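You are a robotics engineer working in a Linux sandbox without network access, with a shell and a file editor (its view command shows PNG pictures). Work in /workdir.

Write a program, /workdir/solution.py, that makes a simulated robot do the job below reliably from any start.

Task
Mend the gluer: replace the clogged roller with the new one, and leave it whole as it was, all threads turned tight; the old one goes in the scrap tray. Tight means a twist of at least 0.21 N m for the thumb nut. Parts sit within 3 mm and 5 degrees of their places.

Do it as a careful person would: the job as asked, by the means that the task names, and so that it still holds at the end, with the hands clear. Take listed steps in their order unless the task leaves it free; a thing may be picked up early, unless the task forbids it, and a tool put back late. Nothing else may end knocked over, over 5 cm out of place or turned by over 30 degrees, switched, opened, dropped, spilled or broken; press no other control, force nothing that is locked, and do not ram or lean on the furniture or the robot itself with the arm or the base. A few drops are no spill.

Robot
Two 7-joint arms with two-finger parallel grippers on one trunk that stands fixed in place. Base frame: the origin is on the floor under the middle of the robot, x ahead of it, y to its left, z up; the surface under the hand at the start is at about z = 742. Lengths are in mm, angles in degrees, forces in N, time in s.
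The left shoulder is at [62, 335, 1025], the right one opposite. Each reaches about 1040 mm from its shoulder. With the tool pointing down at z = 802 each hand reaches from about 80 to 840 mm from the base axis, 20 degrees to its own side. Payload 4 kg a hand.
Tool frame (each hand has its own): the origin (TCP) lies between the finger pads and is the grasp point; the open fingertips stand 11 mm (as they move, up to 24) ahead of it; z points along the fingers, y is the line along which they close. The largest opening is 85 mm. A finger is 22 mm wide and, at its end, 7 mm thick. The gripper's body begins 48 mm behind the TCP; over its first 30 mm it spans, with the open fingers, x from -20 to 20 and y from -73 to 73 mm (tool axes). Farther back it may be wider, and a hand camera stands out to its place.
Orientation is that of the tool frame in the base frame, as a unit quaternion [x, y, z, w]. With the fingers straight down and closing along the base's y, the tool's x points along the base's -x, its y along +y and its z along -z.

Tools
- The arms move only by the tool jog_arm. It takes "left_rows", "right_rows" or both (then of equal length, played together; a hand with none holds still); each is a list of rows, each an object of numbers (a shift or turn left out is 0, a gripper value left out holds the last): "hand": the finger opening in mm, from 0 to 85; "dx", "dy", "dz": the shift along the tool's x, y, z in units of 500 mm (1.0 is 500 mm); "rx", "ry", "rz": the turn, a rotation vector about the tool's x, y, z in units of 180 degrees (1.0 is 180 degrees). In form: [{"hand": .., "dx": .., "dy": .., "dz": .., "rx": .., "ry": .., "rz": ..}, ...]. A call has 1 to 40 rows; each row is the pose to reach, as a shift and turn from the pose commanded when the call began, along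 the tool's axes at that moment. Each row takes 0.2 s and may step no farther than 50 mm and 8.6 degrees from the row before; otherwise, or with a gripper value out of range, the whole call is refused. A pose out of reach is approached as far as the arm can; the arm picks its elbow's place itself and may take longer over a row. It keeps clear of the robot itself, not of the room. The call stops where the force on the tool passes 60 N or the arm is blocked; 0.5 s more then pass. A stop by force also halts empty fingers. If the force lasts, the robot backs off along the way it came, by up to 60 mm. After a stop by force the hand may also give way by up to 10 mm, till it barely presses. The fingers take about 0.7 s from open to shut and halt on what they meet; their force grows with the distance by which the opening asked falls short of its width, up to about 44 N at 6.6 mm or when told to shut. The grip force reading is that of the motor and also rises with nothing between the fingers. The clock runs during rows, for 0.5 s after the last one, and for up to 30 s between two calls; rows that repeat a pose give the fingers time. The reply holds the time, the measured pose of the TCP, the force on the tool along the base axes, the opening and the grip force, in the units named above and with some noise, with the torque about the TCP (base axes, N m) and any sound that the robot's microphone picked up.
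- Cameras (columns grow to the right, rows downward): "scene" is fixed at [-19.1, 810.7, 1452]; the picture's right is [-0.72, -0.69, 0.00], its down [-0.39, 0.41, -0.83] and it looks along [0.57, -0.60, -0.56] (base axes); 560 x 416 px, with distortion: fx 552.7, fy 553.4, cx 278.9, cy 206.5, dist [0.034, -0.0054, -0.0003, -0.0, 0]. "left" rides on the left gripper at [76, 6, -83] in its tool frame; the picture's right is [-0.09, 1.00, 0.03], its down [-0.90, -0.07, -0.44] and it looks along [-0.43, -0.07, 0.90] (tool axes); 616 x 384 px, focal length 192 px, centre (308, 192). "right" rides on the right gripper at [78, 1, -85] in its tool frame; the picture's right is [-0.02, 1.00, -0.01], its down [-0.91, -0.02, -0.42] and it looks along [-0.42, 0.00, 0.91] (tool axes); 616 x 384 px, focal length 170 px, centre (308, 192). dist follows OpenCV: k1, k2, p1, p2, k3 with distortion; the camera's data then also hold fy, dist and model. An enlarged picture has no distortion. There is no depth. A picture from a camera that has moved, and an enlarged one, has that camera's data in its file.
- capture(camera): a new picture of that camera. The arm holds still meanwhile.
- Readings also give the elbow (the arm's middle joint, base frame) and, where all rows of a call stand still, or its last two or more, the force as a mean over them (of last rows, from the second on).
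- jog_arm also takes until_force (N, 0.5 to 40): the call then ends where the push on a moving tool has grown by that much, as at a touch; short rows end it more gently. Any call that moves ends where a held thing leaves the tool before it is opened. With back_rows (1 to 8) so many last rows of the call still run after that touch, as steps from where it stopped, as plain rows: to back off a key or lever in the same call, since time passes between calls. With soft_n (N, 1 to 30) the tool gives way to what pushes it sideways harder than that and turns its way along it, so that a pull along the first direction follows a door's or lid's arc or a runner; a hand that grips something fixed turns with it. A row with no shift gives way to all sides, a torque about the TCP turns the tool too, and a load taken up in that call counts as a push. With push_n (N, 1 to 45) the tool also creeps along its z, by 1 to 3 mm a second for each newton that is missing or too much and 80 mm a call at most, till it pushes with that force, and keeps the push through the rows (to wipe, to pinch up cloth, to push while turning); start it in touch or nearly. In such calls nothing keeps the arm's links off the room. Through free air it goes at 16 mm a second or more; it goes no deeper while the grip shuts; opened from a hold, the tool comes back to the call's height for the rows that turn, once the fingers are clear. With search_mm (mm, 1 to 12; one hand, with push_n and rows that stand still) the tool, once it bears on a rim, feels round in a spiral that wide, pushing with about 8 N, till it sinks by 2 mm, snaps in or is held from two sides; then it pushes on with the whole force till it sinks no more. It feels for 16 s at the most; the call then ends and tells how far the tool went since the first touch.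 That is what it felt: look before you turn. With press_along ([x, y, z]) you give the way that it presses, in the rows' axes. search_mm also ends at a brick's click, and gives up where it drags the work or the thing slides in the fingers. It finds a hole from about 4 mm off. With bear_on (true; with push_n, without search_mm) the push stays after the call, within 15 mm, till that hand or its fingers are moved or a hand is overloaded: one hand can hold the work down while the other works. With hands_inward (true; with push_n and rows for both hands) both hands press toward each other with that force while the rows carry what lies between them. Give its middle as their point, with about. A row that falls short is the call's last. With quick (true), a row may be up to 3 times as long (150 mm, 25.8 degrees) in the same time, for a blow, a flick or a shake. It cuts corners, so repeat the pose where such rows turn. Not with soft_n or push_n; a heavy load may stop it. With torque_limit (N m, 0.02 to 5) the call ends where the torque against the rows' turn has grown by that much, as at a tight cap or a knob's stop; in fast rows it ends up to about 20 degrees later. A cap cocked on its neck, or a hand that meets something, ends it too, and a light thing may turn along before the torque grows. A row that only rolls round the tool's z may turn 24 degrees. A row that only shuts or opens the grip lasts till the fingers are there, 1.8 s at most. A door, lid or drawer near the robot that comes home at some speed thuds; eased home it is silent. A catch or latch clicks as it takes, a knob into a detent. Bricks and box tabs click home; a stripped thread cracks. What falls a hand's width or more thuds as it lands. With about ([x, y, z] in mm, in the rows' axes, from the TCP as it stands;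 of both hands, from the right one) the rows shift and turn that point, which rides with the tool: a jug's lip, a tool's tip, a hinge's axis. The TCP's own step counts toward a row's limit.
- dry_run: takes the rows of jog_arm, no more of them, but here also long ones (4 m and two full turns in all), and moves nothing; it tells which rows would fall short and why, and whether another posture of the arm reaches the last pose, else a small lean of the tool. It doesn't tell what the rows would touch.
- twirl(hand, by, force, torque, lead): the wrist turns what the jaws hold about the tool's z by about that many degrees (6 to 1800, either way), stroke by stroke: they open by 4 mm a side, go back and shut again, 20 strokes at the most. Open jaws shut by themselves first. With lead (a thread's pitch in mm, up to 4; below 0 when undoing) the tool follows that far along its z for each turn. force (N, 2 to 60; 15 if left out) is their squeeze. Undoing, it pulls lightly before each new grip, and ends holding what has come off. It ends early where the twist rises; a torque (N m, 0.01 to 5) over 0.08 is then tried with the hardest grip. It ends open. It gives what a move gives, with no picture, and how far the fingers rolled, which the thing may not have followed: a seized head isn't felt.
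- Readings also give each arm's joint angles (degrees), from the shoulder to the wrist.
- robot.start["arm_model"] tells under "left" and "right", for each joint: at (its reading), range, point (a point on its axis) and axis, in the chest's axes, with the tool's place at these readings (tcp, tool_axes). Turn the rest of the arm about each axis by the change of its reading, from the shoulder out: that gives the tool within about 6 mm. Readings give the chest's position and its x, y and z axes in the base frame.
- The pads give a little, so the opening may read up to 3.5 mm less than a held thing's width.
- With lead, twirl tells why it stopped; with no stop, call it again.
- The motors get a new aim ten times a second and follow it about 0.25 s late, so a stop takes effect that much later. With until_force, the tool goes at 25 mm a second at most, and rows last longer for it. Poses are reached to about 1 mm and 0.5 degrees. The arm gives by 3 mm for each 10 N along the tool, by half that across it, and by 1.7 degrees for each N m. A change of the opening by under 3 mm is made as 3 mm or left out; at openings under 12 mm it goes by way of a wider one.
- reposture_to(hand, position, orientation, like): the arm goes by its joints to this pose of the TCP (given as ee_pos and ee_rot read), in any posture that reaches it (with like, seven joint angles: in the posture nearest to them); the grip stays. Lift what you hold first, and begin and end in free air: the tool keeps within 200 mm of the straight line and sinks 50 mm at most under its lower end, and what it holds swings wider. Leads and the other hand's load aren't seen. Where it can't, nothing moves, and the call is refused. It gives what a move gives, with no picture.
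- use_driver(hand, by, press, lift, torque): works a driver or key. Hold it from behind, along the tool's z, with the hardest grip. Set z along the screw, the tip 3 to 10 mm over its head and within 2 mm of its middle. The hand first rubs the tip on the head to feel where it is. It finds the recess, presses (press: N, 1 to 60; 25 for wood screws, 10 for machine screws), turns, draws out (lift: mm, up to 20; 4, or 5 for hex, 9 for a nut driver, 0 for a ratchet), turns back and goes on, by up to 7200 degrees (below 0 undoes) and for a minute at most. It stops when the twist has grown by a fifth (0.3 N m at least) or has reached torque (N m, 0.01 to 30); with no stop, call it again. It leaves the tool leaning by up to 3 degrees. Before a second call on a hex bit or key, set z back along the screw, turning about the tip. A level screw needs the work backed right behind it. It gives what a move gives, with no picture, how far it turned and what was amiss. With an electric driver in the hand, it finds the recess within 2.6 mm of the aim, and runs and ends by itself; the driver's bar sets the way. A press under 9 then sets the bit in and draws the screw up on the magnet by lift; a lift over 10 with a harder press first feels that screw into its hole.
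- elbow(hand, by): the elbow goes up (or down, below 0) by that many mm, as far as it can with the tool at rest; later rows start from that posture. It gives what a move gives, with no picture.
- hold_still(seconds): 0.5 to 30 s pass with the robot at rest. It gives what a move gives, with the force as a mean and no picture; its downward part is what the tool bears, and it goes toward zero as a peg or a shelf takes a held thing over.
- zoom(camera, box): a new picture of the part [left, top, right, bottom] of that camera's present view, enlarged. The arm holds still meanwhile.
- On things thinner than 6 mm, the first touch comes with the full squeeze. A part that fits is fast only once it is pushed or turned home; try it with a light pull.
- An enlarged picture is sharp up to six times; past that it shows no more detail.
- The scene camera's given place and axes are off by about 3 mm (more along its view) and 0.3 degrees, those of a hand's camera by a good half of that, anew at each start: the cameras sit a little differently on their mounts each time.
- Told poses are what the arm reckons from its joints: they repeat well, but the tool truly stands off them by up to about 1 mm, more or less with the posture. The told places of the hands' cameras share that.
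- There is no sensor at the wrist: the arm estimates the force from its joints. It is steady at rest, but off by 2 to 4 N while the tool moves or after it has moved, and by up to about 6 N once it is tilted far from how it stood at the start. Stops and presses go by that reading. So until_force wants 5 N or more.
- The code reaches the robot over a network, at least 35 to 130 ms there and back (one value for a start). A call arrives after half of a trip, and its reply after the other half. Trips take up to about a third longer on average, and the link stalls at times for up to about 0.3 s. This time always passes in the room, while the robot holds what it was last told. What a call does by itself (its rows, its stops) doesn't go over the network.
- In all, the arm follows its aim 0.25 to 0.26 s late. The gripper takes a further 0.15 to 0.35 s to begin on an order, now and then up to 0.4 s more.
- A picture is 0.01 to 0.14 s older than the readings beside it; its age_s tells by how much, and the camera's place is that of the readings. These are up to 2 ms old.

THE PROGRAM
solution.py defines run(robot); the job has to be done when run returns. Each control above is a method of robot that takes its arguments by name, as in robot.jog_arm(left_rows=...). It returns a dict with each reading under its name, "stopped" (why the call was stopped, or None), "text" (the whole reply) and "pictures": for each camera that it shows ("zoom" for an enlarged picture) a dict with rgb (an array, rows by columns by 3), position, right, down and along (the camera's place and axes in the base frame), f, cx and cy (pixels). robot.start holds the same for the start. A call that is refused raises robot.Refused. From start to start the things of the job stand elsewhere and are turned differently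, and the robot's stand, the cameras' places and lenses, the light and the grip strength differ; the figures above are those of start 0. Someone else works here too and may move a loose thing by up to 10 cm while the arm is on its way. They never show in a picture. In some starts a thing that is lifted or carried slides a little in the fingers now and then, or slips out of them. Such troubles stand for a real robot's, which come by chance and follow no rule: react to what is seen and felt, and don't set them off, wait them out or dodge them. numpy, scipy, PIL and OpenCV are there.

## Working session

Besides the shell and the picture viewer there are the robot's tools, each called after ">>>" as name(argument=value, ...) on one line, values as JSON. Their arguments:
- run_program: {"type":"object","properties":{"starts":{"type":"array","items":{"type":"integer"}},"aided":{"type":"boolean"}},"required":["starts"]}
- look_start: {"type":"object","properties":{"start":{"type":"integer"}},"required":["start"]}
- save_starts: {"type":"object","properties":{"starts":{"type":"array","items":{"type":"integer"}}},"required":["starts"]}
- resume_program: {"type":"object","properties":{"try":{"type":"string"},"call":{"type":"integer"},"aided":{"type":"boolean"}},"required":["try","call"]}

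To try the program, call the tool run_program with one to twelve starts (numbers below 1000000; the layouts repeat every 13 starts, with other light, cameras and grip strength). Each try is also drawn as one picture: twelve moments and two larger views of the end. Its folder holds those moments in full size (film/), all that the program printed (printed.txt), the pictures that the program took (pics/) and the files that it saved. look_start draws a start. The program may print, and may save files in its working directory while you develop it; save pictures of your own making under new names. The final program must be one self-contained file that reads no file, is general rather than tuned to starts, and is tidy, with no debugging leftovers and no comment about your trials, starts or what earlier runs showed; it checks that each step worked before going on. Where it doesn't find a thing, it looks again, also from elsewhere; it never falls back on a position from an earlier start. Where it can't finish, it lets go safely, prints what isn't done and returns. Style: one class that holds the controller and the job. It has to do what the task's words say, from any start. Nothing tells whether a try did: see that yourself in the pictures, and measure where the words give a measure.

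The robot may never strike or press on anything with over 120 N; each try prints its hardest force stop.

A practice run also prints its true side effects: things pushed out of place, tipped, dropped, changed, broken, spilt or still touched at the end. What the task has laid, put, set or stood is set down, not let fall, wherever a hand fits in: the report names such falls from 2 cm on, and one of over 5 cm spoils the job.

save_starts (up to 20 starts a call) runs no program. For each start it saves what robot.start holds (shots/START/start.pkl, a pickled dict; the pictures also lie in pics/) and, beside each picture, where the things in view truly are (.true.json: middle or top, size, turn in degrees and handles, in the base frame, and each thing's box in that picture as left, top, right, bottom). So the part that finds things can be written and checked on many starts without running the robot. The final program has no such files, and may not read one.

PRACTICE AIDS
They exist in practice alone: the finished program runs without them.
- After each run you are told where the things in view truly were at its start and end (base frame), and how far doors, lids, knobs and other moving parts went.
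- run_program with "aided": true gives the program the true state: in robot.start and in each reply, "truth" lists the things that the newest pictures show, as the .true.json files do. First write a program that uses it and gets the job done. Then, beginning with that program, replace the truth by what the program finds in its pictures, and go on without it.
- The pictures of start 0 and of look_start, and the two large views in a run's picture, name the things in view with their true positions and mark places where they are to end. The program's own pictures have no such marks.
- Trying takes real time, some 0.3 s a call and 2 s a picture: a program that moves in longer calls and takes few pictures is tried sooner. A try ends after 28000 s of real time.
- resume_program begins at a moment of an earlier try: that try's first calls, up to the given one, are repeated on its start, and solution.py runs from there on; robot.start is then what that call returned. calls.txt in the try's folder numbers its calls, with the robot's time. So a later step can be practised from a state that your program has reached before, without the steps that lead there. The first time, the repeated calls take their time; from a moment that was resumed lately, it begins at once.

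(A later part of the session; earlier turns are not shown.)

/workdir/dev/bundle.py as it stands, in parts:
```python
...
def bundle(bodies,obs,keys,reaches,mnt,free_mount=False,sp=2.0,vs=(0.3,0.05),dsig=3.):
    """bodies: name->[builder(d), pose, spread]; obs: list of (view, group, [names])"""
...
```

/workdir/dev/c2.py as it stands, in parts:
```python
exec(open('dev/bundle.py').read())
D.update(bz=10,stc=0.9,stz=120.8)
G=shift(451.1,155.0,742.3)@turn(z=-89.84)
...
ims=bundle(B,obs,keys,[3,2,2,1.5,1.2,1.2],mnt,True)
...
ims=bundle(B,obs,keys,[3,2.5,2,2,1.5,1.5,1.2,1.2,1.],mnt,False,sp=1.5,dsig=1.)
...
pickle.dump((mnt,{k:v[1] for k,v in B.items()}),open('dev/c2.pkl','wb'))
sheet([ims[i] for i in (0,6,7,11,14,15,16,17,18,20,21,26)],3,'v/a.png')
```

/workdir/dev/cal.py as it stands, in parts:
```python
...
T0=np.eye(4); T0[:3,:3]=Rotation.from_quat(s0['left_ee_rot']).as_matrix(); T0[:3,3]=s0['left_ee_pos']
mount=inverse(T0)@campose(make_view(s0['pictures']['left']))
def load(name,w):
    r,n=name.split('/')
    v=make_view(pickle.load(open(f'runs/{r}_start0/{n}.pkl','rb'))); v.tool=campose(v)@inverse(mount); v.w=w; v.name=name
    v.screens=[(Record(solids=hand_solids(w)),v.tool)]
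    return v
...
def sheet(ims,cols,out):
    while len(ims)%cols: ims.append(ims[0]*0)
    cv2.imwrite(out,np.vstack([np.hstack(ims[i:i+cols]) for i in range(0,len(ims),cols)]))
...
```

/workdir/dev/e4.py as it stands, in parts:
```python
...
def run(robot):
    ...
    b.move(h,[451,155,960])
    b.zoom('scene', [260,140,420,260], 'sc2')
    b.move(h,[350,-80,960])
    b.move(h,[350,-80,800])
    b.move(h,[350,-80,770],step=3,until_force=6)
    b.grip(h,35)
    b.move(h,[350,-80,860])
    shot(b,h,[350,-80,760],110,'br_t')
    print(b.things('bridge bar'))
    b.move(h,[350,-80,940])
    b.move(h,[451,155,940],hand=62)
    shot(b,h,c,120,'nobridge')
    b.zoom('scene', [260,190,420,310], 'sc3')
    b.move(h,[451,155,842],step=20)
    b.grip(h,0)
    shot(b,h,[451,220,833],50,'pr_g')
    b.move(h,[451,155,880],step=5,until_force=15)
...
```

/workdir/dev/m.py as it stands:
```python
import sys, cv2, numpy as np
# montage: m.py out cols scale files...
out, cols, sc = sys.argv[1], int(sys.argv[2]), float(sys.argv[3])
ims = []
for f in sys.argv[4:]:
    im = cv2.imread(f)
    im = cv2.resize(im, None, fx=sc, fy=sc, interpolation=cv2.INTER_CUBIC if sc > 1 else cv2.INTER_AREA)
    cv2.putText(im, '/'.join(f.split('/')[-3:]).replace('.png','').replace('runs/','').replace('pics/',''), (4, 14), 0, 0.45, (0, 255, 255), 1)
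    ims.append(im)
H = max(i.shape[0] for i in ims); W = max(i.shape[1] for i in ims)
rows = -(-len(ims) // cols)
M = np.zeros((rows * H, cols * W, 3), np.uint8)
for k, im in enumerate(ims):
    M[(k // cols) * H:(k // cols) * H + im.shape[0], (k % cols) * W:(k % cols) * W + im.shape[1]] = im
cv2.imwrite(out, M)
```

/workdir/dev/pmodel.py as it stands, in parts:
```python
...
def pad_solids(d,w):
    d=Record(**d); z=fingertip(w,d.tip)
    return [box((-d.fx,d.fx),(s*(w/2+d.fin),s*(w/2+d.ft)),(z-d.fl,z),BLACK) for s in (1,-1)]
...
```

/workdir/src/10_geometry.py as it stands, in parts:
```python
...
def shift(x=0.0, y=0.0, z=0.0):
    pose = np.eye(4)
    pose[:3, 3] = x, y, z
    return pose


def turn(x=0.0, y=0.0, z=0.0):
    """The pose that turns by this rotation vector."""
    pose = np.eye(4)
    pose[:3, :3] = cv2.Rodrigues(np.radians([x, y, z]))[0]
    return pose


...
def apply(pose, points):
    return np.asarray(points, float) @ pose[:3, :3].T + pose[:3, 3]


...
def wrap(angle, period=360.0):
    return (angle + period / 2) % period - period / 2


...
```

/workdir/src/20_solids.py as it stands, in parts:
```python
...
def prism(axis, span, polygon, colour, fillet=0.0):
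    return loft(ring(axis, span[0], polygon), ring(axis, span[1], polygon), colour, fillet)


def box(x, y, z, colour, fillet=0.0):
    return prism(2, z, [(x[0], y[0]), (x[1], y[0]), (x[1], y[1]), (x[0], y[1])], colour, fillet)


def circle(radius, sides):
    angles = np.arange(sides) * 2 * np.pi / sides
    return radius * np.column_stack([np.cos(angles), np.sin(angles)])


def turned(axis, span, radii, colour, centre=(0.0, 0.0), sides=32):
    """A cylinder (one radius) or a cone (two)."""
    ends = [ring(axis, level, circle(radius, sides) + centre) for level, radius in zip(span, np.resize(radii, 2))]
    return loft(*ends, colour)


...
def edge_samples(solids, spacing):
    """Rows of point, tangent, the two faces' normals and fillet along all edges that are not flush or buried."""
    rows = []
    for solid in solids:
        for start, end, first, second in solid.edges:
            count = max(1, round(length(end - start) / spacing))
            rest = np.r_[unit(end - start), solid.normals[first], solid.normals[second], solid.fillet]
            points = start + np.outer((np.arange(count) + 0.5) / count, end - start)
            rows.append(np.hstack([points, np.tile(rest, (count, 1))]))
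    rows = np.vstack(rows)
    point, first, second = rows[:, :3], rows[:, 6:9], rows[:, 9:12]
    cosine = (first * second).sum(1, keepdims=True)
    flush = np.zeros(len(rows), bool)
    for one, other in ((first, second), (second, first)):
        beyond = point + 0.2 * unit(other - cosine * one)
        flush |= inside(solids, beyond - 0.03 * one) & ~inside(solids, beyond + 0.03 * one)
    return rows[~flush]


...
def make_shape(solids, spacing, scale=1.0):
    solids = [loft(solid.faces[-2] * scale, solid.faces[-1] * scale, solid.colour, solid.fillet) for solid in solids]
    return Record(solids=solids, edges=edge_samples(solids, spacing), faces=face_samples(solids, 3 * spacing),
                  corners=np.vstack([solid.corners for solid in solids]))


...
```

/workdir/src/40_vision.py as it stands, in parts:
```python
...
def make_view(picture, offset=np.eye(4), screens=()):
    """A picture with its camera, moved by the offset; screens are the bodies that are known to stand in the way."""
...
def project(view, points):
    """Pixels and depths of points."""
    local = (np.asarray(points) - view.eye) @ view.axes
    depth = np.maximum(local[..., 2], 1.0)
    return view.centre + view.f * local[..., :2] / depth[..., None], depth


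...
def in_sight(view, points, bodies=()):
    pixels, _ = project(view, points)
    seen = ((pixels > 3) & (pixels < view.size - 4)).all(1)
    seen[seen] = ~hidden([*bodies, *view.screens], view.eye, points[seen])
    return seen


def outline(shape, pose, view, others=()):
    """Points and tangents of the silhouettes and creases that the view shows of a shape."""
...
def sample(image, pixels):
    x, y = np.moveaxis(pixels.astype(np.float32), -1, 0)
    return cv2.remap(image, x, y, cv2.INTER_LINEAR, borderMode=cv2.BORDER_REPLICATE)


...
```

View /workdir/v/a.png

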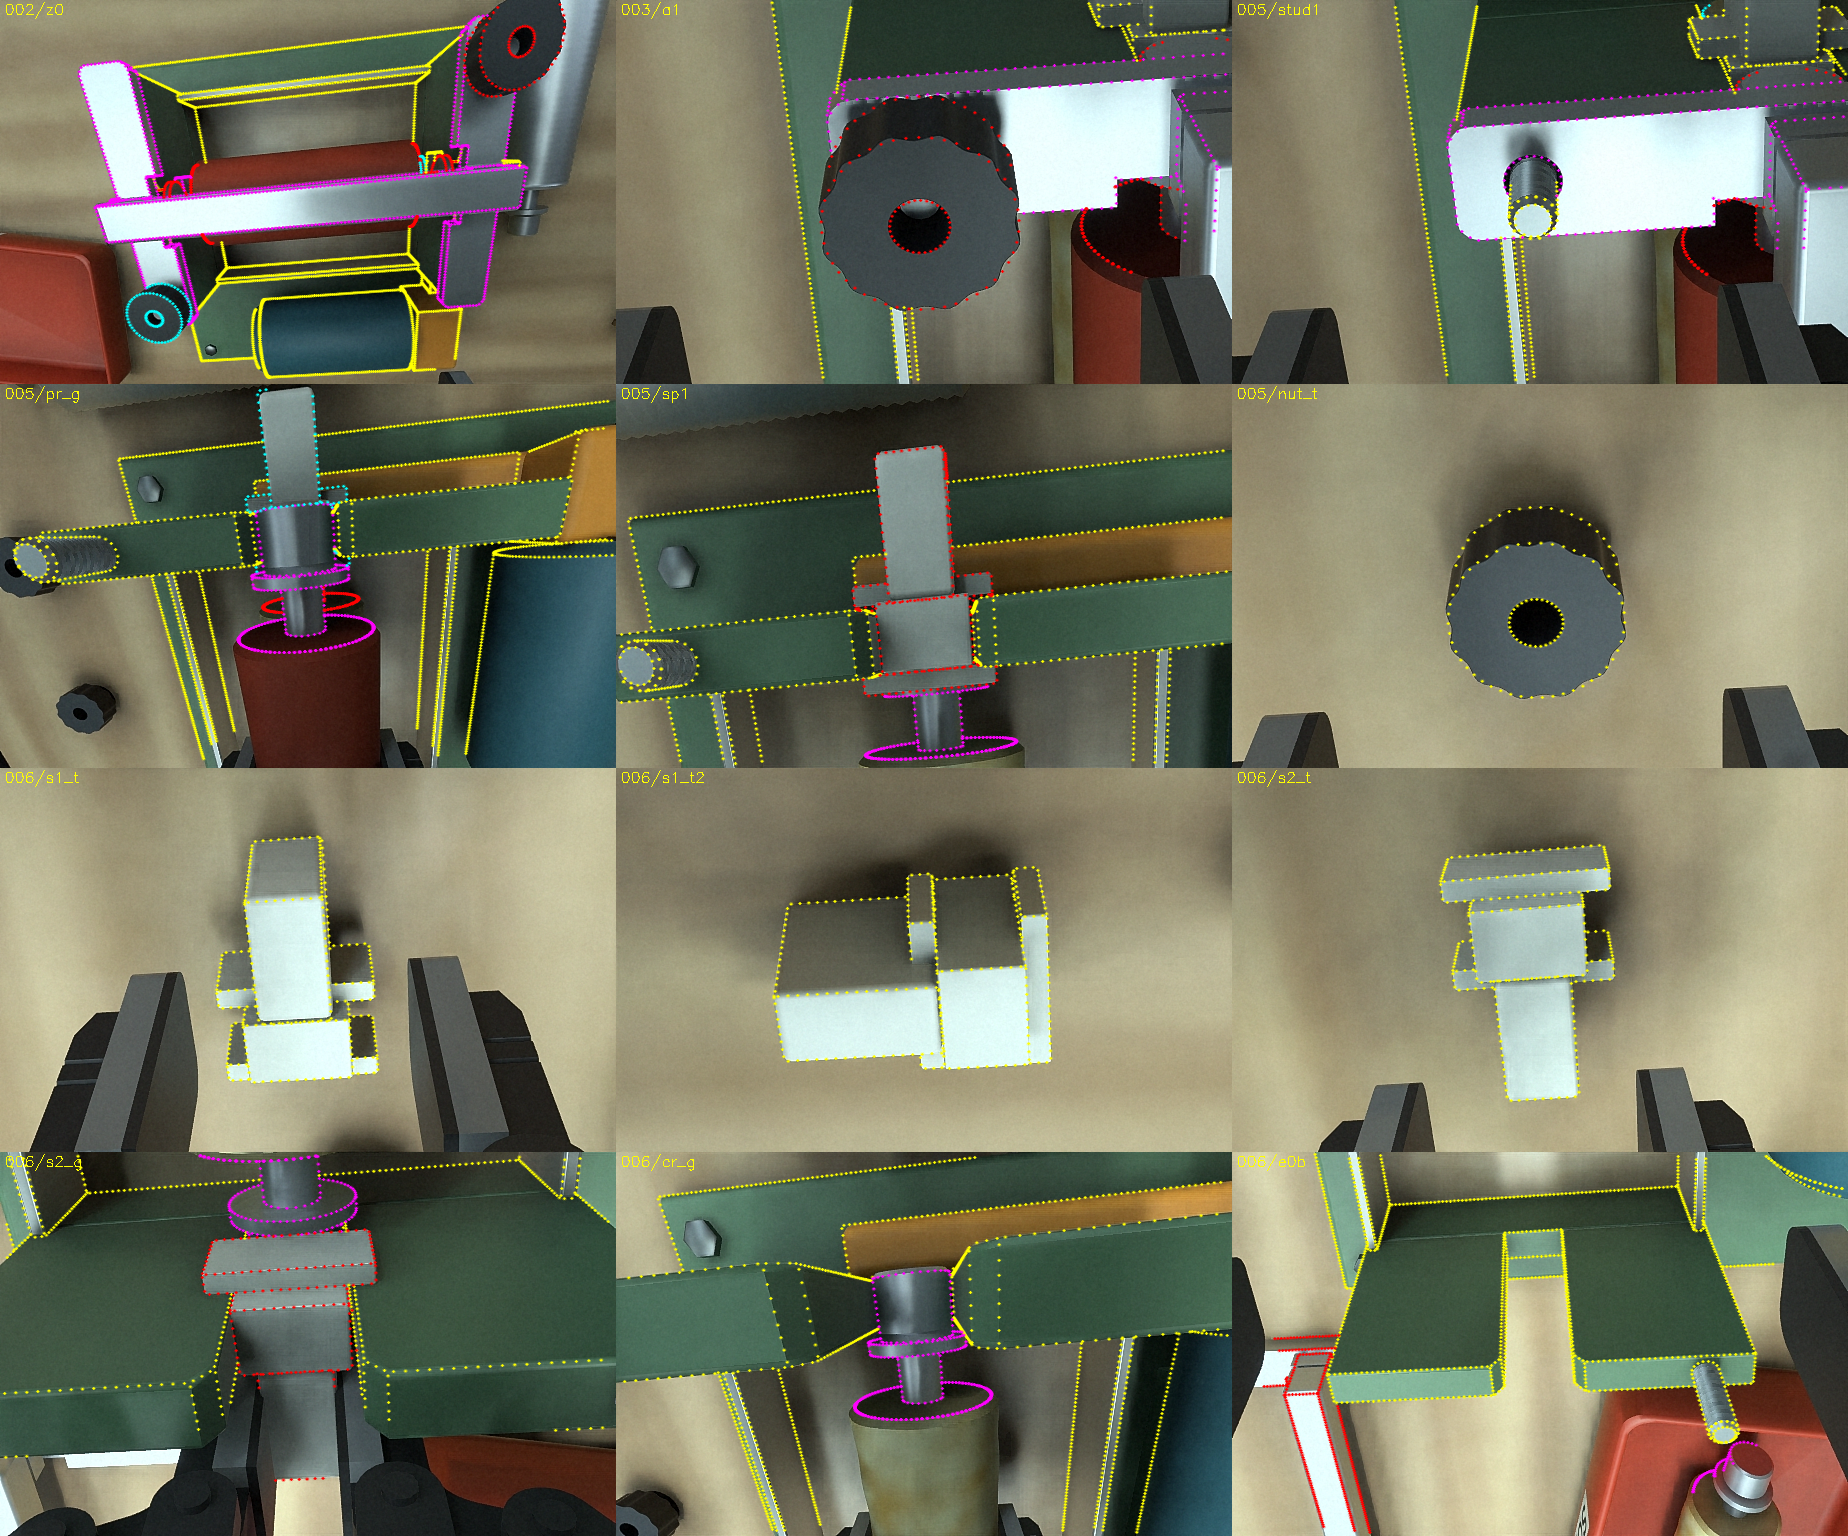

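```bash
cd /workdir; sed -i 's/    return rows\[~flush\]/    return rows[~flush | (cosine[:, 0] > 0.8)]/' src/20_solids.py
python3 - <<'EOF'
s=open('dev/c2.py').read()
s=s.replace("D.update(bz=10,stc=0.9,stz=120.8)","D.update(rr=20.6,rc=1.6,mx0=-66.3)")
s=s.replace("sheet([ims[i] for i in (0,6,7,11,14,15,16,17,18,20,21,26)],3,'v/a.png')","""
keep=[ims[i] for i in (11,12,22)]
L=[('006/e1',85.3),('006/e3',85.3),('002/z1',85.3),('002/z2',85.3),('005/pr_t',62.4),('005/br_t',35.1),('006/s1_t',32.1),('005/nonuts',44.8),('004/a8',26.7),('006/s1_l',13.2)]
out=[]
for n,w in L:
    v=load(n,w); v.screens=[]
    D.update(fx=11,ft=6.5,tip=24.2,fl=37.5,fin=0)
    f=lambda d: pad_solids(d,w)
    import io,contextlib
    with contextlib.redirect_stdout(io.StringIO()) as o:
        out+=bundle({'p':[f,v.tool,[1,1,0,0,0,0]]},[(v,'fixed',['p'])],['fx','ft','tip','fl','fin'],[3,2,1.5,1.2,1],mnt,sp=1.5,dsig=1.)
    print(n,w,o.getvalue().split(chr(10))[0])
sheet(keep+[out[i] for i in (0,6,8)],3,'v/a.png')
""")
open('dev/c2.py','w').write(s)
EOF
time python3 dev/c2.py | grep -E "support|mount"
```

```text
support 0.758 {'glue': 14.99, 'bx': 113.16, 'by0': -80.15, 'by1': 141.66, 'bz': 10.94, 'wi': 70.88, 'wo': 82.15, 'wy': 58.51, 'sl': 9.89, 'sz': 37.9, 'ch': 2.95, 'stx': 76.5, 'sty': 45.29, 'str_': 3.72, 'stz': 121.33, 'ty': 54.16, 'tt': 2.96, 'tz': 43.57, 'my': 103.91, 'mz': 43.79, 'mr': 30.01, 'mc': 6.63, 'mx0': -69.16, 'mx1': 47.27, 'gx0': -96.19, 'gx1': -66.22, 'gy0': 80.74, 'gy1': 129.26, 'gz': 63.31, 'ax0': -96.58, 'ax1': -82.76, 'ay0': -18.76, 'az1': 34.06}
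mount [ 1.66  1.94 -1.22  0.17 -0.19 -0.2 ]
support 0.769 {'rb': 52.05, 'rr': 20.71, 'rc': 1.86, 'rs': 5.66, 'f0': 65.18, 'f1': 68.03, 'fr': 12.61, 'je': 82.29, 'jr': 9.39, 'sx0': 66.24, 'sx1': 86.92, 'sy': 58.4, 'st': 7.77, 'ny': 16.13, 'nx': 70.93, 'barw': 7.42, 'barx': 84.33, 'bar0': 14.14, 'bar1': 31.11, 'px': 71.09, 'hole': 4.68, 'nr': 13.36, 'nh': 19.04, 'nb': 6.15, 'nbr': 10.1, 'nhole': 4.06, 'pa': -10.78, 'pb2': -6.93, 'pc': 5.86, 'pc2': 5.78, 'pd': 9.67, 'pe': 30.34, 'pw': 9.34, 'fw': 14.07, 'fh0': -6.64, 'fh1': 6.7, 'tw': 6.56, 'th': 12.39, 'tb': 5.4}
mount [ 1.66  1.94 -1.22  0.17 -0.19 -0.2 ]
006/e1 85.3 support 0.761 {'fx': 12.18, 'ft': 5.39, 'tip': 25.64, 'fl': 39.6, 'fin': 0.43}
006/e3 85.3 support 0.758 {'fx': 12.16, 'ft': 5.42, 'tip': 25.68, 'fl': 39.63, 'fin': 0.45}
002/z1 85.3 support 0.764 {'fx': 12.19, 'ft': 5.42, 'tip': 25.5, 'fl': 39.46, 'fin': 0.44}
002/z2 85.3 support 0.743 {'fx': 12.17, 'ft': 5.42, 'tip': 25.53, 'fl': 39.47, 'fin': 0.44}
005/pr_t 62.4 support 0.766 {'fx': 10.93, 'ft': 6.52, 'tip': 24.34, 'fl': 37.05, 'fin': -0.04}
005/br_t 35.1 support 0.791 {'fx': 10.86, 'ft': 6.85, 'tip': 22.08, 'fl': 34.75, 'fin': 0.15}
006/s1_t 32.1 support 0.895 {'fx': 10.92, 'ft': 6.69, 'tip': 21.9, 'fl': 34.25, 'fin': 0.0}
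005/nonuts 44.8 support 0.777 {'fx': 10.87, 'ft': 6.66, 'tip': 24.27, 'fl': 37.16, 'fin': 0.03}
004/a8 26.7 support 0.755 {'fx': 10.95, 'ft': 6.17, 'tip': 21.73, 'fl': 34.19, 'fin': -0.48}
006/s1_l 13.2 support 0.735 {'fx': 10.31, 'ft': 6.14, 'tip': 22.26, 'fl': 34.4, 'fin': 1.11}
real	0m41.199s
user	1m7.755s
sys	0m2.040s
```

View /workdir/v/a.png

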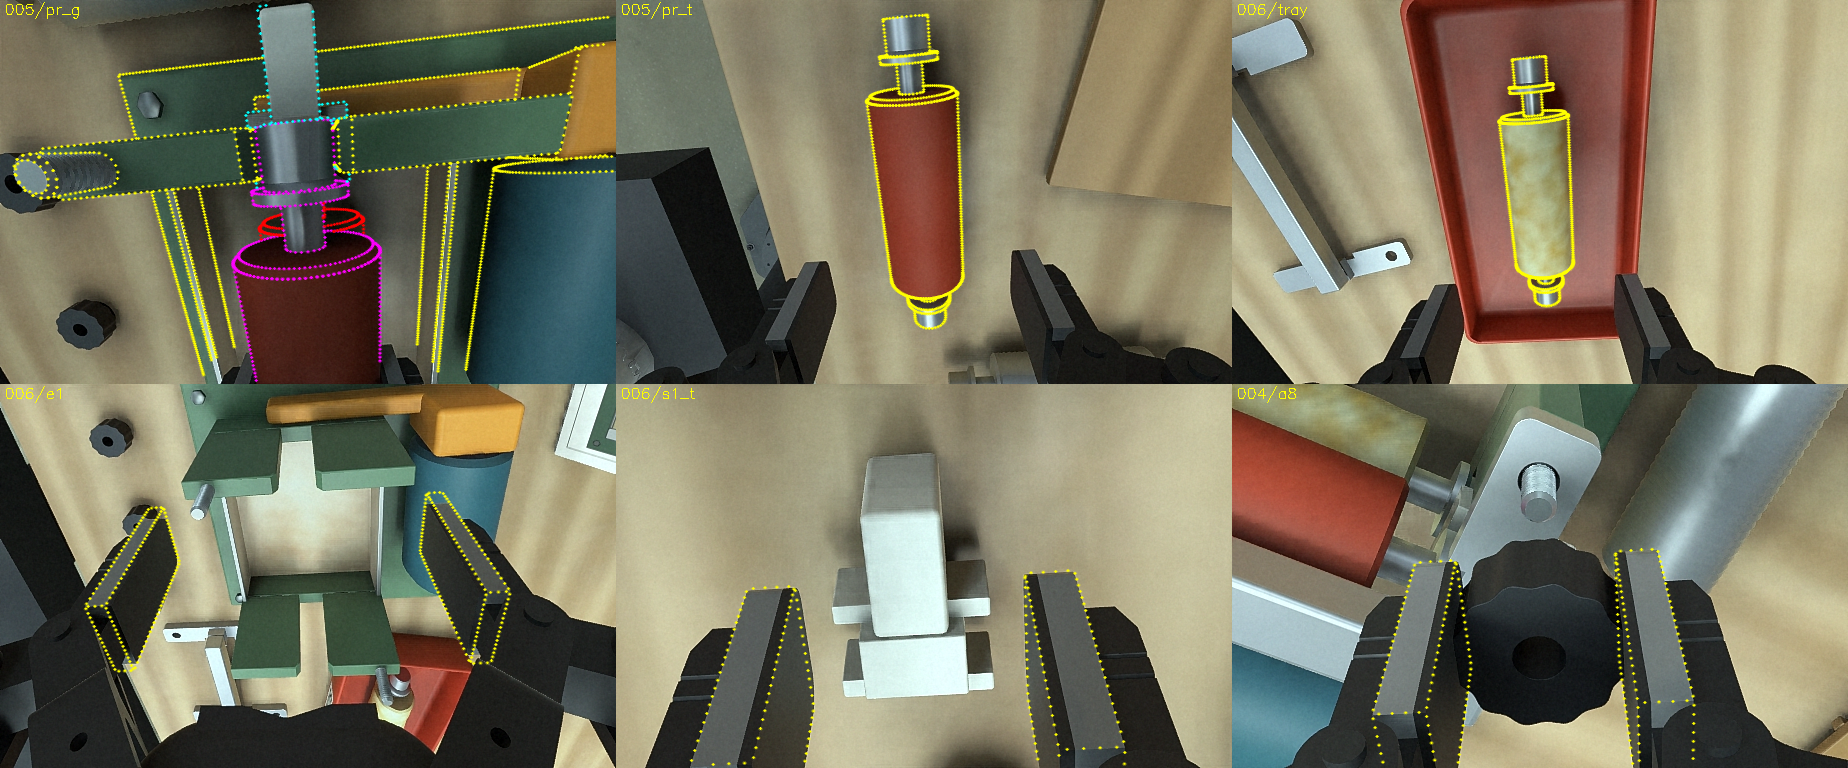

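>>> save_starts(starts=[20,21,22,23,24,25,26,27,28,29,30,31,32,33,34,35,36,37,38,39])

```text
shots/20: start.pkl, pics/000_scene.true.json, pics/000_right.true.json, pics/000_left.true.json
shots/21: start.pkl, pics/000_scene.true.json, pics/000_right.true.json, pics/000_left.true.json
shots/22: start.pkl, pics/000_scene.true.json, pics/000_right.true.json, pics/000_left.true.json
shots/23: start.pkl, pics/000_scene.true.json, pics/000_right.true.json, pics/000_left.true.json
shots/24: start.pkl, pics/000_scene.true.json, pics/000_right.true.json, pics/000_left.true.json
shots/25: start.pkl, pics/000_scene.true.json, pics/000_right.true.json, pics/000_left.true.json
shots/26: start.pkl, pics/000_scene.true.json, pics/000_right.true.json, pics/000_left.true.json
shots/27: start.pkl, pics/000_scene.true.json, pics/000_right.true.json, pics/000_left.true.json
shots/28: start.pkl, pics/000_scene.true.json, pics/000_right.true.json, pics/000_left.true.json
shots/29: start.pkl, pics/000_scene.true.json, pics/000_right.true.json, pics/000_left.true.json
shots/30: start.pkl, pics/000_scene.true.json, pics/000_right.true.json, pics/000_left.true.json
shots/31: start.pkl, pics/000_scene.true.json, pics/000_right.true.json, pics/000_left.true.json
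shots/32: start.pkl, pics/000_scene.true.json, pics/000_right.true.json, pics/000_left.true.json
shots/33: start.pkl, pics/000_scene.true.json, pics/000_right.true.json, pics/000_left.true.json
shots/34: start.pkl, pics/000_scene.true.json, pics/000_right.true.json, pics/000_left.true.json
shots/35: start.pkl, pics/000_scene.true.json, pics/000_right.true.json, pics/000_left.true.json
shots/36: start.pkl, pics/000_scene.true.json, pics/000_right.true.json, pics/000_left.true.json
shots/37: start.pkl, pics/000_scene.true.json, pics/000_right.true.json, pics/000_left.true.json
shots/38: start.pkl, pics/000_scene.true.json, pics/000_right.true.json, pics/000_left.true.json
shots/39: start.pkl, pics/000_scene.true.json, pics/000_right.true.json, pics/000_left.true.json
```

```bash
cd /workdir
cat > src/30_parts.py <<'EOF'
# ------------------------------------------------------------------------------------- the gluer, at nominal size
# Its frame: x along the rollers, y toward the motor, z up from the bench under the middle of the rollers.

WALL_X, WALL_TOP, STRAP_TOP = 76.5, 100.5, 108.2
STUD_Y, STUD_TOP, PITCH = 45.3, 121.3, 1.25
ROLLER_RADIUS, NUT_HEIGHT = 20.7, 19.0


def frame_solids():
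    solids = [box((-113.2, 113.2), (-80.2, 141.7), (0, 10.9), GREEN, 1.5),
              box((-70.9, 70.9), (-54.2, 54.2), (10.9, 15), PLAIN),
              turned(0, (-64, 40.6), 30, BLUE, (103.9, 43.8)),
              turned(0, (40.6, 47.3), (30, 23.4), BLUE, (103.9, 43.8)),
              box((-96.2, -66.2), (80.7, 129.3), (10.9, 63.3), ORANGE, 3),
              box((-96.6, -82.8), (-18.8, 80.7), (10.9, 34.1), ORANGE, 3)]
    cheek = np.array([(9.9, 37.9), (58.5, 37.9), (58.5, WALL_TOP), (12.85, WALL_TOP), (9.9, 97.55)])
    for side in (1, -1):
        wall, stud = (side * 70.9, side * 82.15), (side * WALL_X, side * STUD_Y)
        solids += [box(wall, (-58.5, 58.5), (10.9, 37.9), GREEN, 0.7),
                   prism(0, wall, cheek, GREEN, 0.7),
                   prism(0, wall, cheek * [-1, 1], GREEN, 0.7),
                   turned(2, (WALL_TOP, STUD_TOP - 0.9), 3.72, PLAIN, stud, 16),
                   turned(2, (STUD_TOP - 0.9, STUD_TOP), (3.72, 2.82), PLAIN, stud, 16),
                   box((-70.9, 70.9), (side * 54.2, side * 57.1), (10.9, 43.6), PLAIN)]
    return solids


def roller_solids(colour):
    solids = [turned(0, (-50.2, 50.2), ROLLER_RADIUS, colour, sides=40)]
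    for side in (1, -1):
        solids += [turned(0, (side * 50.2, side * 52.05), (ROLLER_RADIUS, 18.85), colour, sides=40),
                   turned(0, (side * 52.05, side * 65.2), 5.66, PLAIN, sides=16),
                   turned(0, (side * 65.2, side * 68.0), 12.6, PLAIN, sides=28),
                   turned(0, (side * 68.0, side * 82.3), 9.4, GREY, sides=24)]
    return solids


def spacer_solids():
    """The block that slides in a wall's slot, its two flanges, and the tab that points outward along x."""
    return [box((-6.35, 6.35), (-9.35, 9.35), (-12.35, 12.35), GREY, 0.5),
            box((-10.2, -6.35), (-14.1, 14.1), (-6.7, 6.7), GREY, 0.3),
            box((6.35, 10.2), (-14.1, 14.1), (-6.7, 6.7), GREY, 0.3),
            box((6.35, 30.9), (-6.55, 6.55), (-12.35, 12.35), GREY, 1.2)]


def bridge_solids():
    solids = [box((-84.3, 84.3), (-7.45, 7.45), (14.1, 31.1), GREY, 1.5)]
    strap = np.array([(66.2, 16.1), (86.9, 16.1), (86.9, 55.9), (84.4, 58.4), (68.7, 58.4), (66.2, 55.9)])
    for side in (1, -1):
        solids += [box((side * 71.1, side * 84.3), (-7.45, 7.45), (7.7, 14.1), GREY, 0.7),
                   box((side * 70.9, side * 86.9), (-16.1, 16.1), (0, 7.7), GREY),
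                   prism(2, (0, 7.7), strap * [side, 1], GREY),
                   prism(2, (0, 7.7), strap * [side, -1], GREY),
                   turned(2, (-0.05, 7.75), 4.7, PLAIN, (side * WALL_X, side * STUD_Y), 24)]
    return solids


def nut_solids():
    top = NUT_HEIGHT / 2
    return [turned(2, (-top, -3.4), 10.1, BLACK, sides=24),
            turned(2, (-3.4, top), 13.2, BLACK, sides=50),
            turned(2, (-top - 0.05, top + 0.05), 4.05, PLAIN)]


def fingertip(opening):
    """How far the fingertips stand ahead of the TCP."""
    return np.sqrt(57.15 ** 2 - (opening / 2 - 5.3) ** 2) - 33.0


def hand_solids(opening):
    """The gripper in its tool frame, a little oversize."""
    tip, inner = fingertip(opening), opening / 2 - 0.7
    finger = np.array([(inner, tip + 1), (inner + 9.5, tip + 1), (inner + 17, tip - 10), (inner + 17, tip - 40),
                       (inner, tip - 40)])
    links = np.array([(inner, tip - 37), (inner + 23, tip - 33), (inner + 43, -55), (2, -62), (2, -52)])
    solids = [box((-38, 38), (-50, 50), (-150, -72), PLAIN), box((-21, 21), (-30, 30), (-80, -50), PLAIN)]
    for side in (1, -1):
        solids += [prism(0, (-12.5, 12.5), finger * [side, 1], PLAIN), prism(0, (-21, 21), links * [side, 1], PLAIN)]
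    return solids


EOF
cat > dev/lib.py <<'EOF'
import pickle,sys,json,os,glob
for _f in sorted(glob.glob('/workdir/src/*.py')): exec(compile(open(_f).read(),_f,'exec'))
np.set_printoptions(precision=2,suppress=True,linewidth=200)
def draw(v,bodies,sc=1.0,name=''):
    im=cv2.resize(v.rgb[:,:,::-1],None,fx=sc,fy=sc,interpolation=cv2.INTER_CUBIC)
    for i,(sh,p) in enumerate(bodies):
        P,_=outline(sh,p,v,bodies[:i]+bodies[i+1:])
        for u in project(v,P)[0]:
            u=((u+0.5)*sc-0.5); cv2.circle(im,tuple(np.round(u*16).astype(int)),10,[(0,255,255),(255,0,255),(0,0,255),(255,255,0)][i%4],-1,cv2.LINE_AA,4)
    cv2.putText(im,name,(4,14),0,0.5,(0,255,255),1)
    return im
def sheet(ims,cols,out):
    H=max(i.shape[0] for i in ims); W=max(i.shape[1] for i in ims)
    ims=[np.pad(i,((0,H-i.shape[0]),(0,W-i.shape[1]),(0,0))) for i in ims]
    while len(ims)%cols: ims.append(ims[0]*0)
    cv2.imwrite(out,np.vstack([np.hstack(ims[i:i+cols]) for i in range(0,len(ims),cols)]))
def start(i): return pickle.load(open(f'/workdir/shots/{i}/start.pkl','rb'))
def truth(i):
    out={}
    for j in range(i%13,40,13):
        for c in ('scene','left','right'):
            for t in json.load(open(f'/workdir/shots/{j}/pics/000_{c}.true.json'))['things']:
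                if 'centre' in t: out.setdefault(t['name'],t)
    b=out['bridge bar']; s=(b['size'][0]/174+out['new roller']['size'][0]/166.4)/2
    return out,shift(b['centre'][0],b['centre'][1],b['centre'][2]-115.8*s)@turn(z=b['yaw']),s
EOF
cat > dev/top.py <<'EOF'
exec(open('dev/lib.py').read())
ims=[]
for i in range(13):
    T,G,s=truth(i)
    X,Y=np.meshgrid(np.arange(1150,50,-3.),np.arange(1000,-700,-3.)[::1],indexing='ij')
    P=np.stack([X,Y,X*0+G[2,3]],-1); acc=[]
    for j in range(i,40,13):
        st=start(j)
        for c in ('left','right','scene'):
            v=make_view(st['pictures'][c])
            if c!='scene':
                t=np.eye(4); t[:3,:3]=Rotation.from_quat(st[c+'_ee_rot']).as_matrix(); t[:3,3]=st[c+'_ee_pos']; v.screens=[(Record(solids=hand_solids(85)),t)]
            elif j<26: print(j,st['pictures'][c].get('model'),st['pictures'][c].get('dist'),st['pictures'][c]['f'],end='; ')
            im=sample(v.smooth,project(v,P)[0]); im[~in_sight(v,P.reshape(-1,3)).reshape(X.shape)]=np.nan; acc.append(im)
    im=np.nan_to_num(np.nanmedian(acc,0)).astype(np.uint8)[:,:,::-1].copy()
    for y in (335,-335): cv2.circle(im,(int((1000-y)/3),int((1150-62)/3)),int(700/3),(255,255,255))
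    cv2.putText(im,str(i),(4,20),0,0.7,(0,255,255),2)
    ims.append(cv2.resize(im,None,fx=0.8,fy=0.8))
sheet(ims,4,'v/a.png')
EOF
python3 dev/top.py 2>/dev/null
```

```text
0 radial [ 0.03 -0.01 -0.   -0.    0.  ] 552.7; 13 radial [ 0.05 -0.03 -0.   -0.    0.  ] 539.8; 1 radial [ 0.06 -0.03  0.   -0.    0.  ] 518.3; 14 radial [ 0.05  0.   -0.    0.    0.  ] 563.8; 2 radial [ 0.06 -0.01  0.   -0.    0.  ] 510.8; 15 radial [-0.02 -0.01  0.   -0.    0.  ] 562.6; 3 radial [ 0.02 -0.02  0.    0.    0.  ] 580.9; 16 radial [-0.  0. -0.  0.  0.] 579.7; 4 radial [ 0.03  0.01  0.   -0.    0.  ] 569.5; 17 radial [ 0.03  0.   -0.   -0.    0.  ] 569.5; 5 radial [-0.01 -0.01 -0.   -0.    0.  ] 544.3; 18 radial [ 0.06 -0.01 -0.   -0.    0.  ] 541.5; 6 radial [0.   0.01 0.   0.   0.  ] 563.8; 19 radial [ 0.02 -0.01 -0.    0.    0.  ] 558.2; 7 radial [-0.    0.01  0.    0.    0.  ] 530.5; 20 radial [0.02 0.   0.   0.   0.  ] 454.0; 8 radial [ 0.04 -0.02 -0.    0.    0.  ] 563.8; 21 radial [ 0.02 -0.02  0.    0.    0.  ] 569.5; 9 radial [ 0.01 -0.01  0.    0.    0.  ] 553.9; 22 radial [ 0.01 -0.   -0.    0.    0.  ] 568.6; 10 radial [ 0.04 -0.    0.   -0.    0.  ] 552.7; 23 radial [ 0.04 -0.    0.   -0.    0.  ] 558.2; 11 radial [ 0.01 -0.01  0.   -0.    0.  ] 558.2; 24 radial [ 0.02 -0.01  0.   -0.    0.  ] 482.6; 12 radial [-0.01  0.01 -0.   -0.    0.  ] 569.5; 25 radial [ 0.05 -0.   -0.    0.    0.  ] 558.2; 
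```

View /workdir/v/a.png

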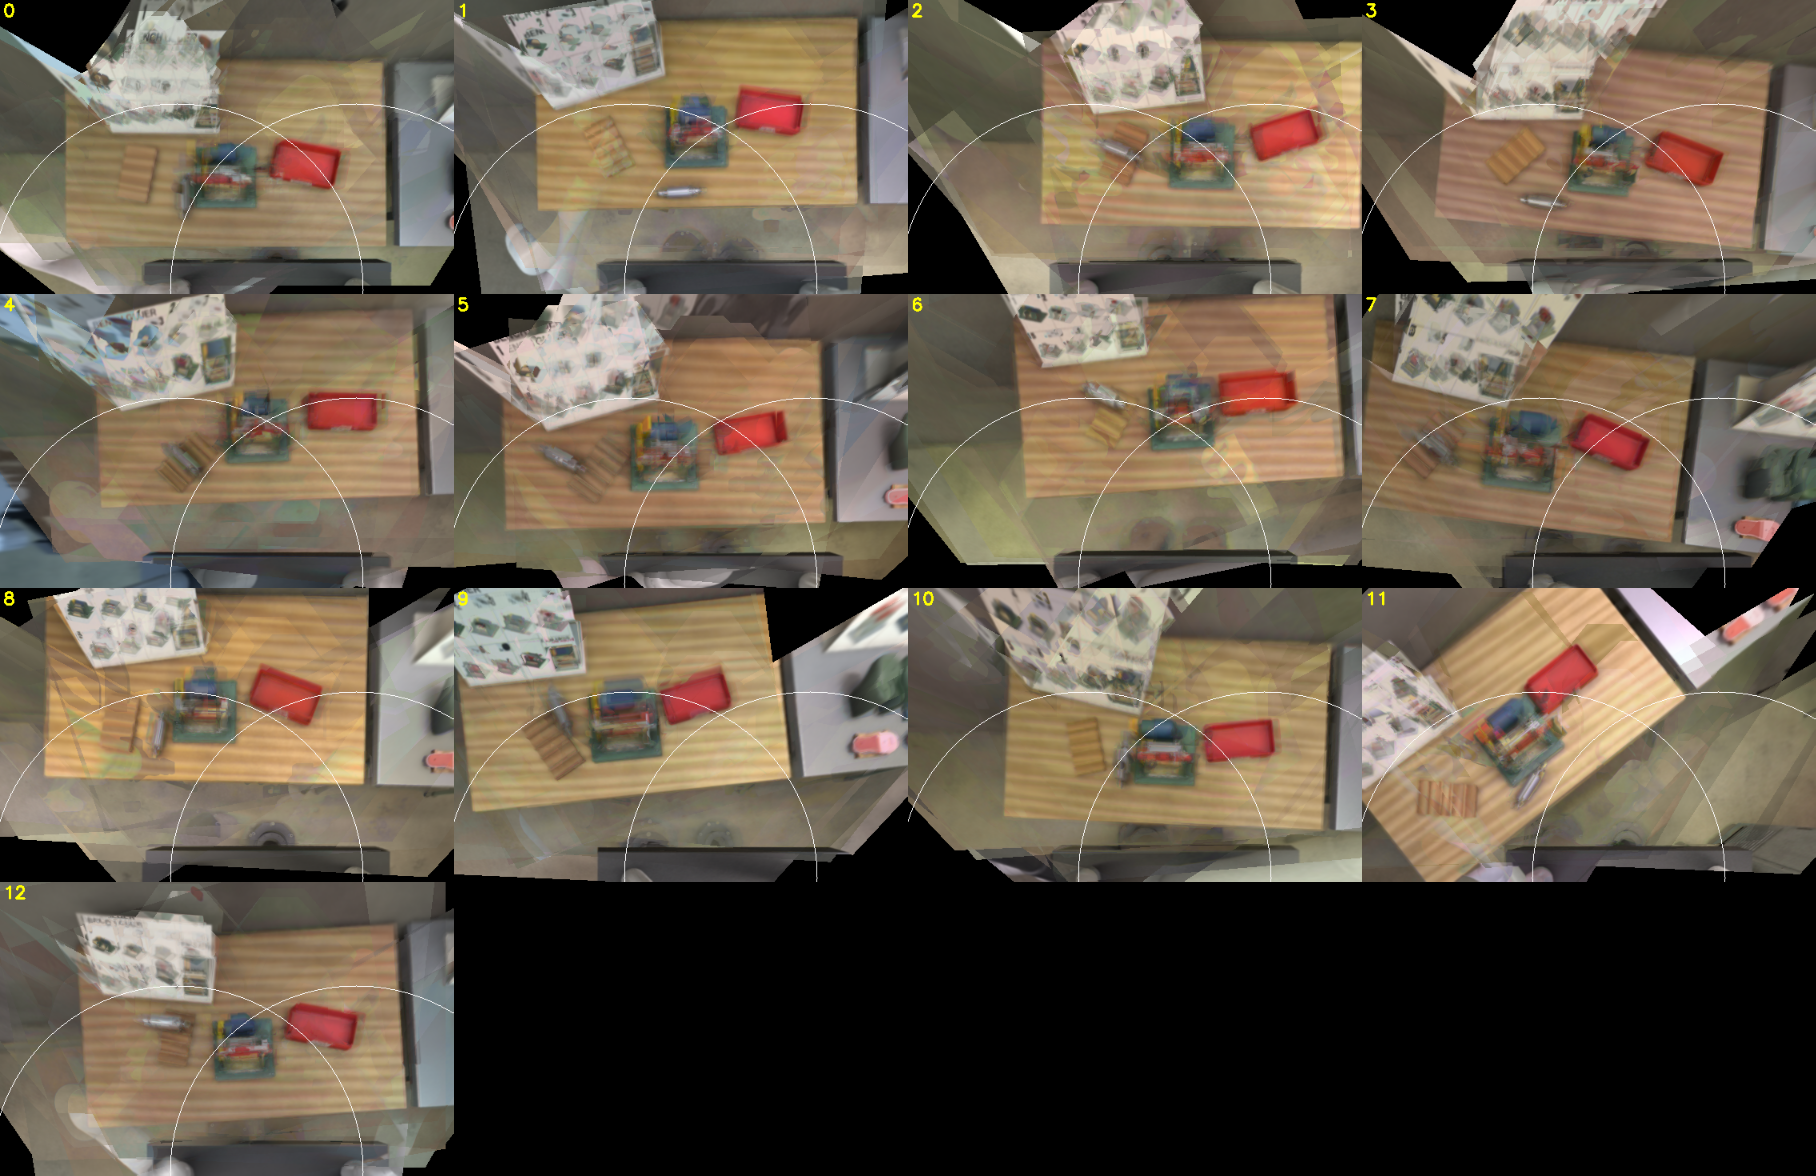

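```bash
cd /workdir; cat > dev/col.py <<'EOF'
exec(open('dev/lib.py').read())
im=np.full((900,1800,3),255,np.uint8); stats={}
cols={0:(0,160,0),1:(255,0,0),2:(0,160,255),3:(0,0,255),4:(0,0,0),5:(160,160,160),7:(30,80,140),8:(200,0,200),9:(200,200,0)}
base=[make_shape(f,4) for f in (frame_solids(),bridge_solids(),roller_solids(RED),nut_solids(),roller_solids(GREY))]
for i in range(40):
    T,G,s=truth(i); S=np.diag([s,s,s,1]); st=start(i); nr=T['new roller']
    bodies=[(base[0],G@S),(base[1],G@S@shift(z=100.5)),(base[2],G@S@shift(z=90.5)),(base[3],G@S@shift(76.5,45.3,118)),(base[3],G@S@shift(-76.5,-45.3,118)),(base[4],shift(*nr['centre'])@turn(z=nr['yaw'])@S)]
    for c in ('left','right','scene'):
        v=make_view(st['pictures'][c])
        if c!='scene':
            t=np.eye(4); t[:3,:3]=Rotation.from_quat(st[c+'_ee_rot']).as_matrix(); t[:3,3]=st[c+'_ee_pos']; v.screens=[(Record(solids=hand_solids(85)),t)]
        def feat(P):
            P=P[in_sight(v,P,bodies)]
            if len(P)<4: return None
            rgb=np.log(sample(v.smooth,project(v,P)[0][None])[0]+10)
            return np.median(np.c_[rgb[:,0]-rgb[:,1],rgb[:,2]-rgb[:,1],rgb.mean(1)],0)
        wood=feat(apply(G,[(x,y,0) for x in range(-400,400,20) for y in range(-170,-110,10)]))
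        if wood is None: continue
        res={7:wood,8:feat(apply(G,[(x,-290,0) for x in range(-400,400,20)]))}
        for k in range(6):
            res[k]=feat(np.vstack([apply(p,sh.faces[sh.faces[:,6]==k,:3]) for sh,p in bodies[:5]]))
        res[9]=feat(apply(bodies[5][1],base[4].faces[:,:3]))
        for k,f in res.items():
            if f is None: continue
            if c!='scene': stats.setdefault(k,[]).append(np.r_[f,f-wood])
            cv2.circle(im,(int(350+f[0]*350),int(300-f[1]*350)),3 if c!='scene' else 1,cols[k],-1)
            g=f-wood; cv2.circle(im,(int(1300+g[0]*350),int(450-g[1]*350)),3 if c!='scene' else 1,cols[k],-1)
for k in sorted(stats): print(k,*np.percentile(stats[k],[2,50,98],axis=0),sep='\n   ')
for a in np.arange(-1,1.6,.5):
    cv2.line(im,(int(350+a*350),0),(int(350+a*350),900),(200,200,200)); cv2.line(im,(0,int(300-a*350)),(900,int(300-a*350)),(200,200,200))
cv2.imwrite('v/a.png',cv2.resize(im,None,fx=.7,fy=.7,interpolation=cv2.INTER_AREA))
EOF
python3 dev/col.py
```

```text
0
   [-0.27 -0.32  4.21 -0.42 -0.04 -0.85]
   [-0.1  -0.18  4.44 -0.28  0.09 -0.51]
   [ 0.02 -0.05  4.86 -0.19  0.35 -0.23]
1
   [-0.45 -0.05  4.02 -0.58  0.22 -1.05]
   [-0.19  0.17  4.51 -0.36  0.43 -0.45]
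   [-0.02  0.34  5.04 -0.19  0.78 -0.1 ]
2
   [-0.02 -1.61  4.22 -0.19 -1.39 -0.82]
   [ 0.15 -0.73  4.51 -0.02 -0.45 -0.43]
   [ 0.36 -0.27  4.87  0.21 -0.06  0.03]
3
   [ 0.45 -0.56  4.16  0.27 -0.33 -0.88]
   [ 0.74 -0.25  4.44  0.58  0.03 -0.54]
   [ 1.03  0.11  4.68  0.81  0.46 -0.27]
4
   [-0.09 -0.16  3.77 -0.25  0.08 -1.3 ]
   [ 0.03 -0.01  4.13 -0.14  0.26 -0.87]
   [ 0.13  0.08  4.53 -0.06  0.48 -0.5 ]
5
   [-0.09 -0.14  4.6  -0.26  0.09 -0.48]
   [ 0.02 -0.02  4.89 -0.15  0.26 -0.08]
   [ 0.11  0.07  5.23 -0.08  0.48  0.26]
7
   [ 0.06 -0.5   4.71  0.    0.    0.  ]
   [ 0.17 -0.29  4.96  0.    0.    0.  ]
   [ 0.3  -0.12  5.31  0.    0.    0.  ]
8
   [-0.06 -0.32  4.35 -0.23 -0.04 -0.72]
   [ 0.06 -0.16  4.8  -0.12  0.12 -0.19]
   [ 0.17  0.    5.1  -0.01  0.36  0.11]
9
   [-0.05 -0.23  4.58 -0.21  0.03 -0.32]
   [ 0.07 -0.08  4.82 -0.11  0.19 -0.15]
   [ 0.17  0.02  5.11 -0.03  0.43  0.07]
```

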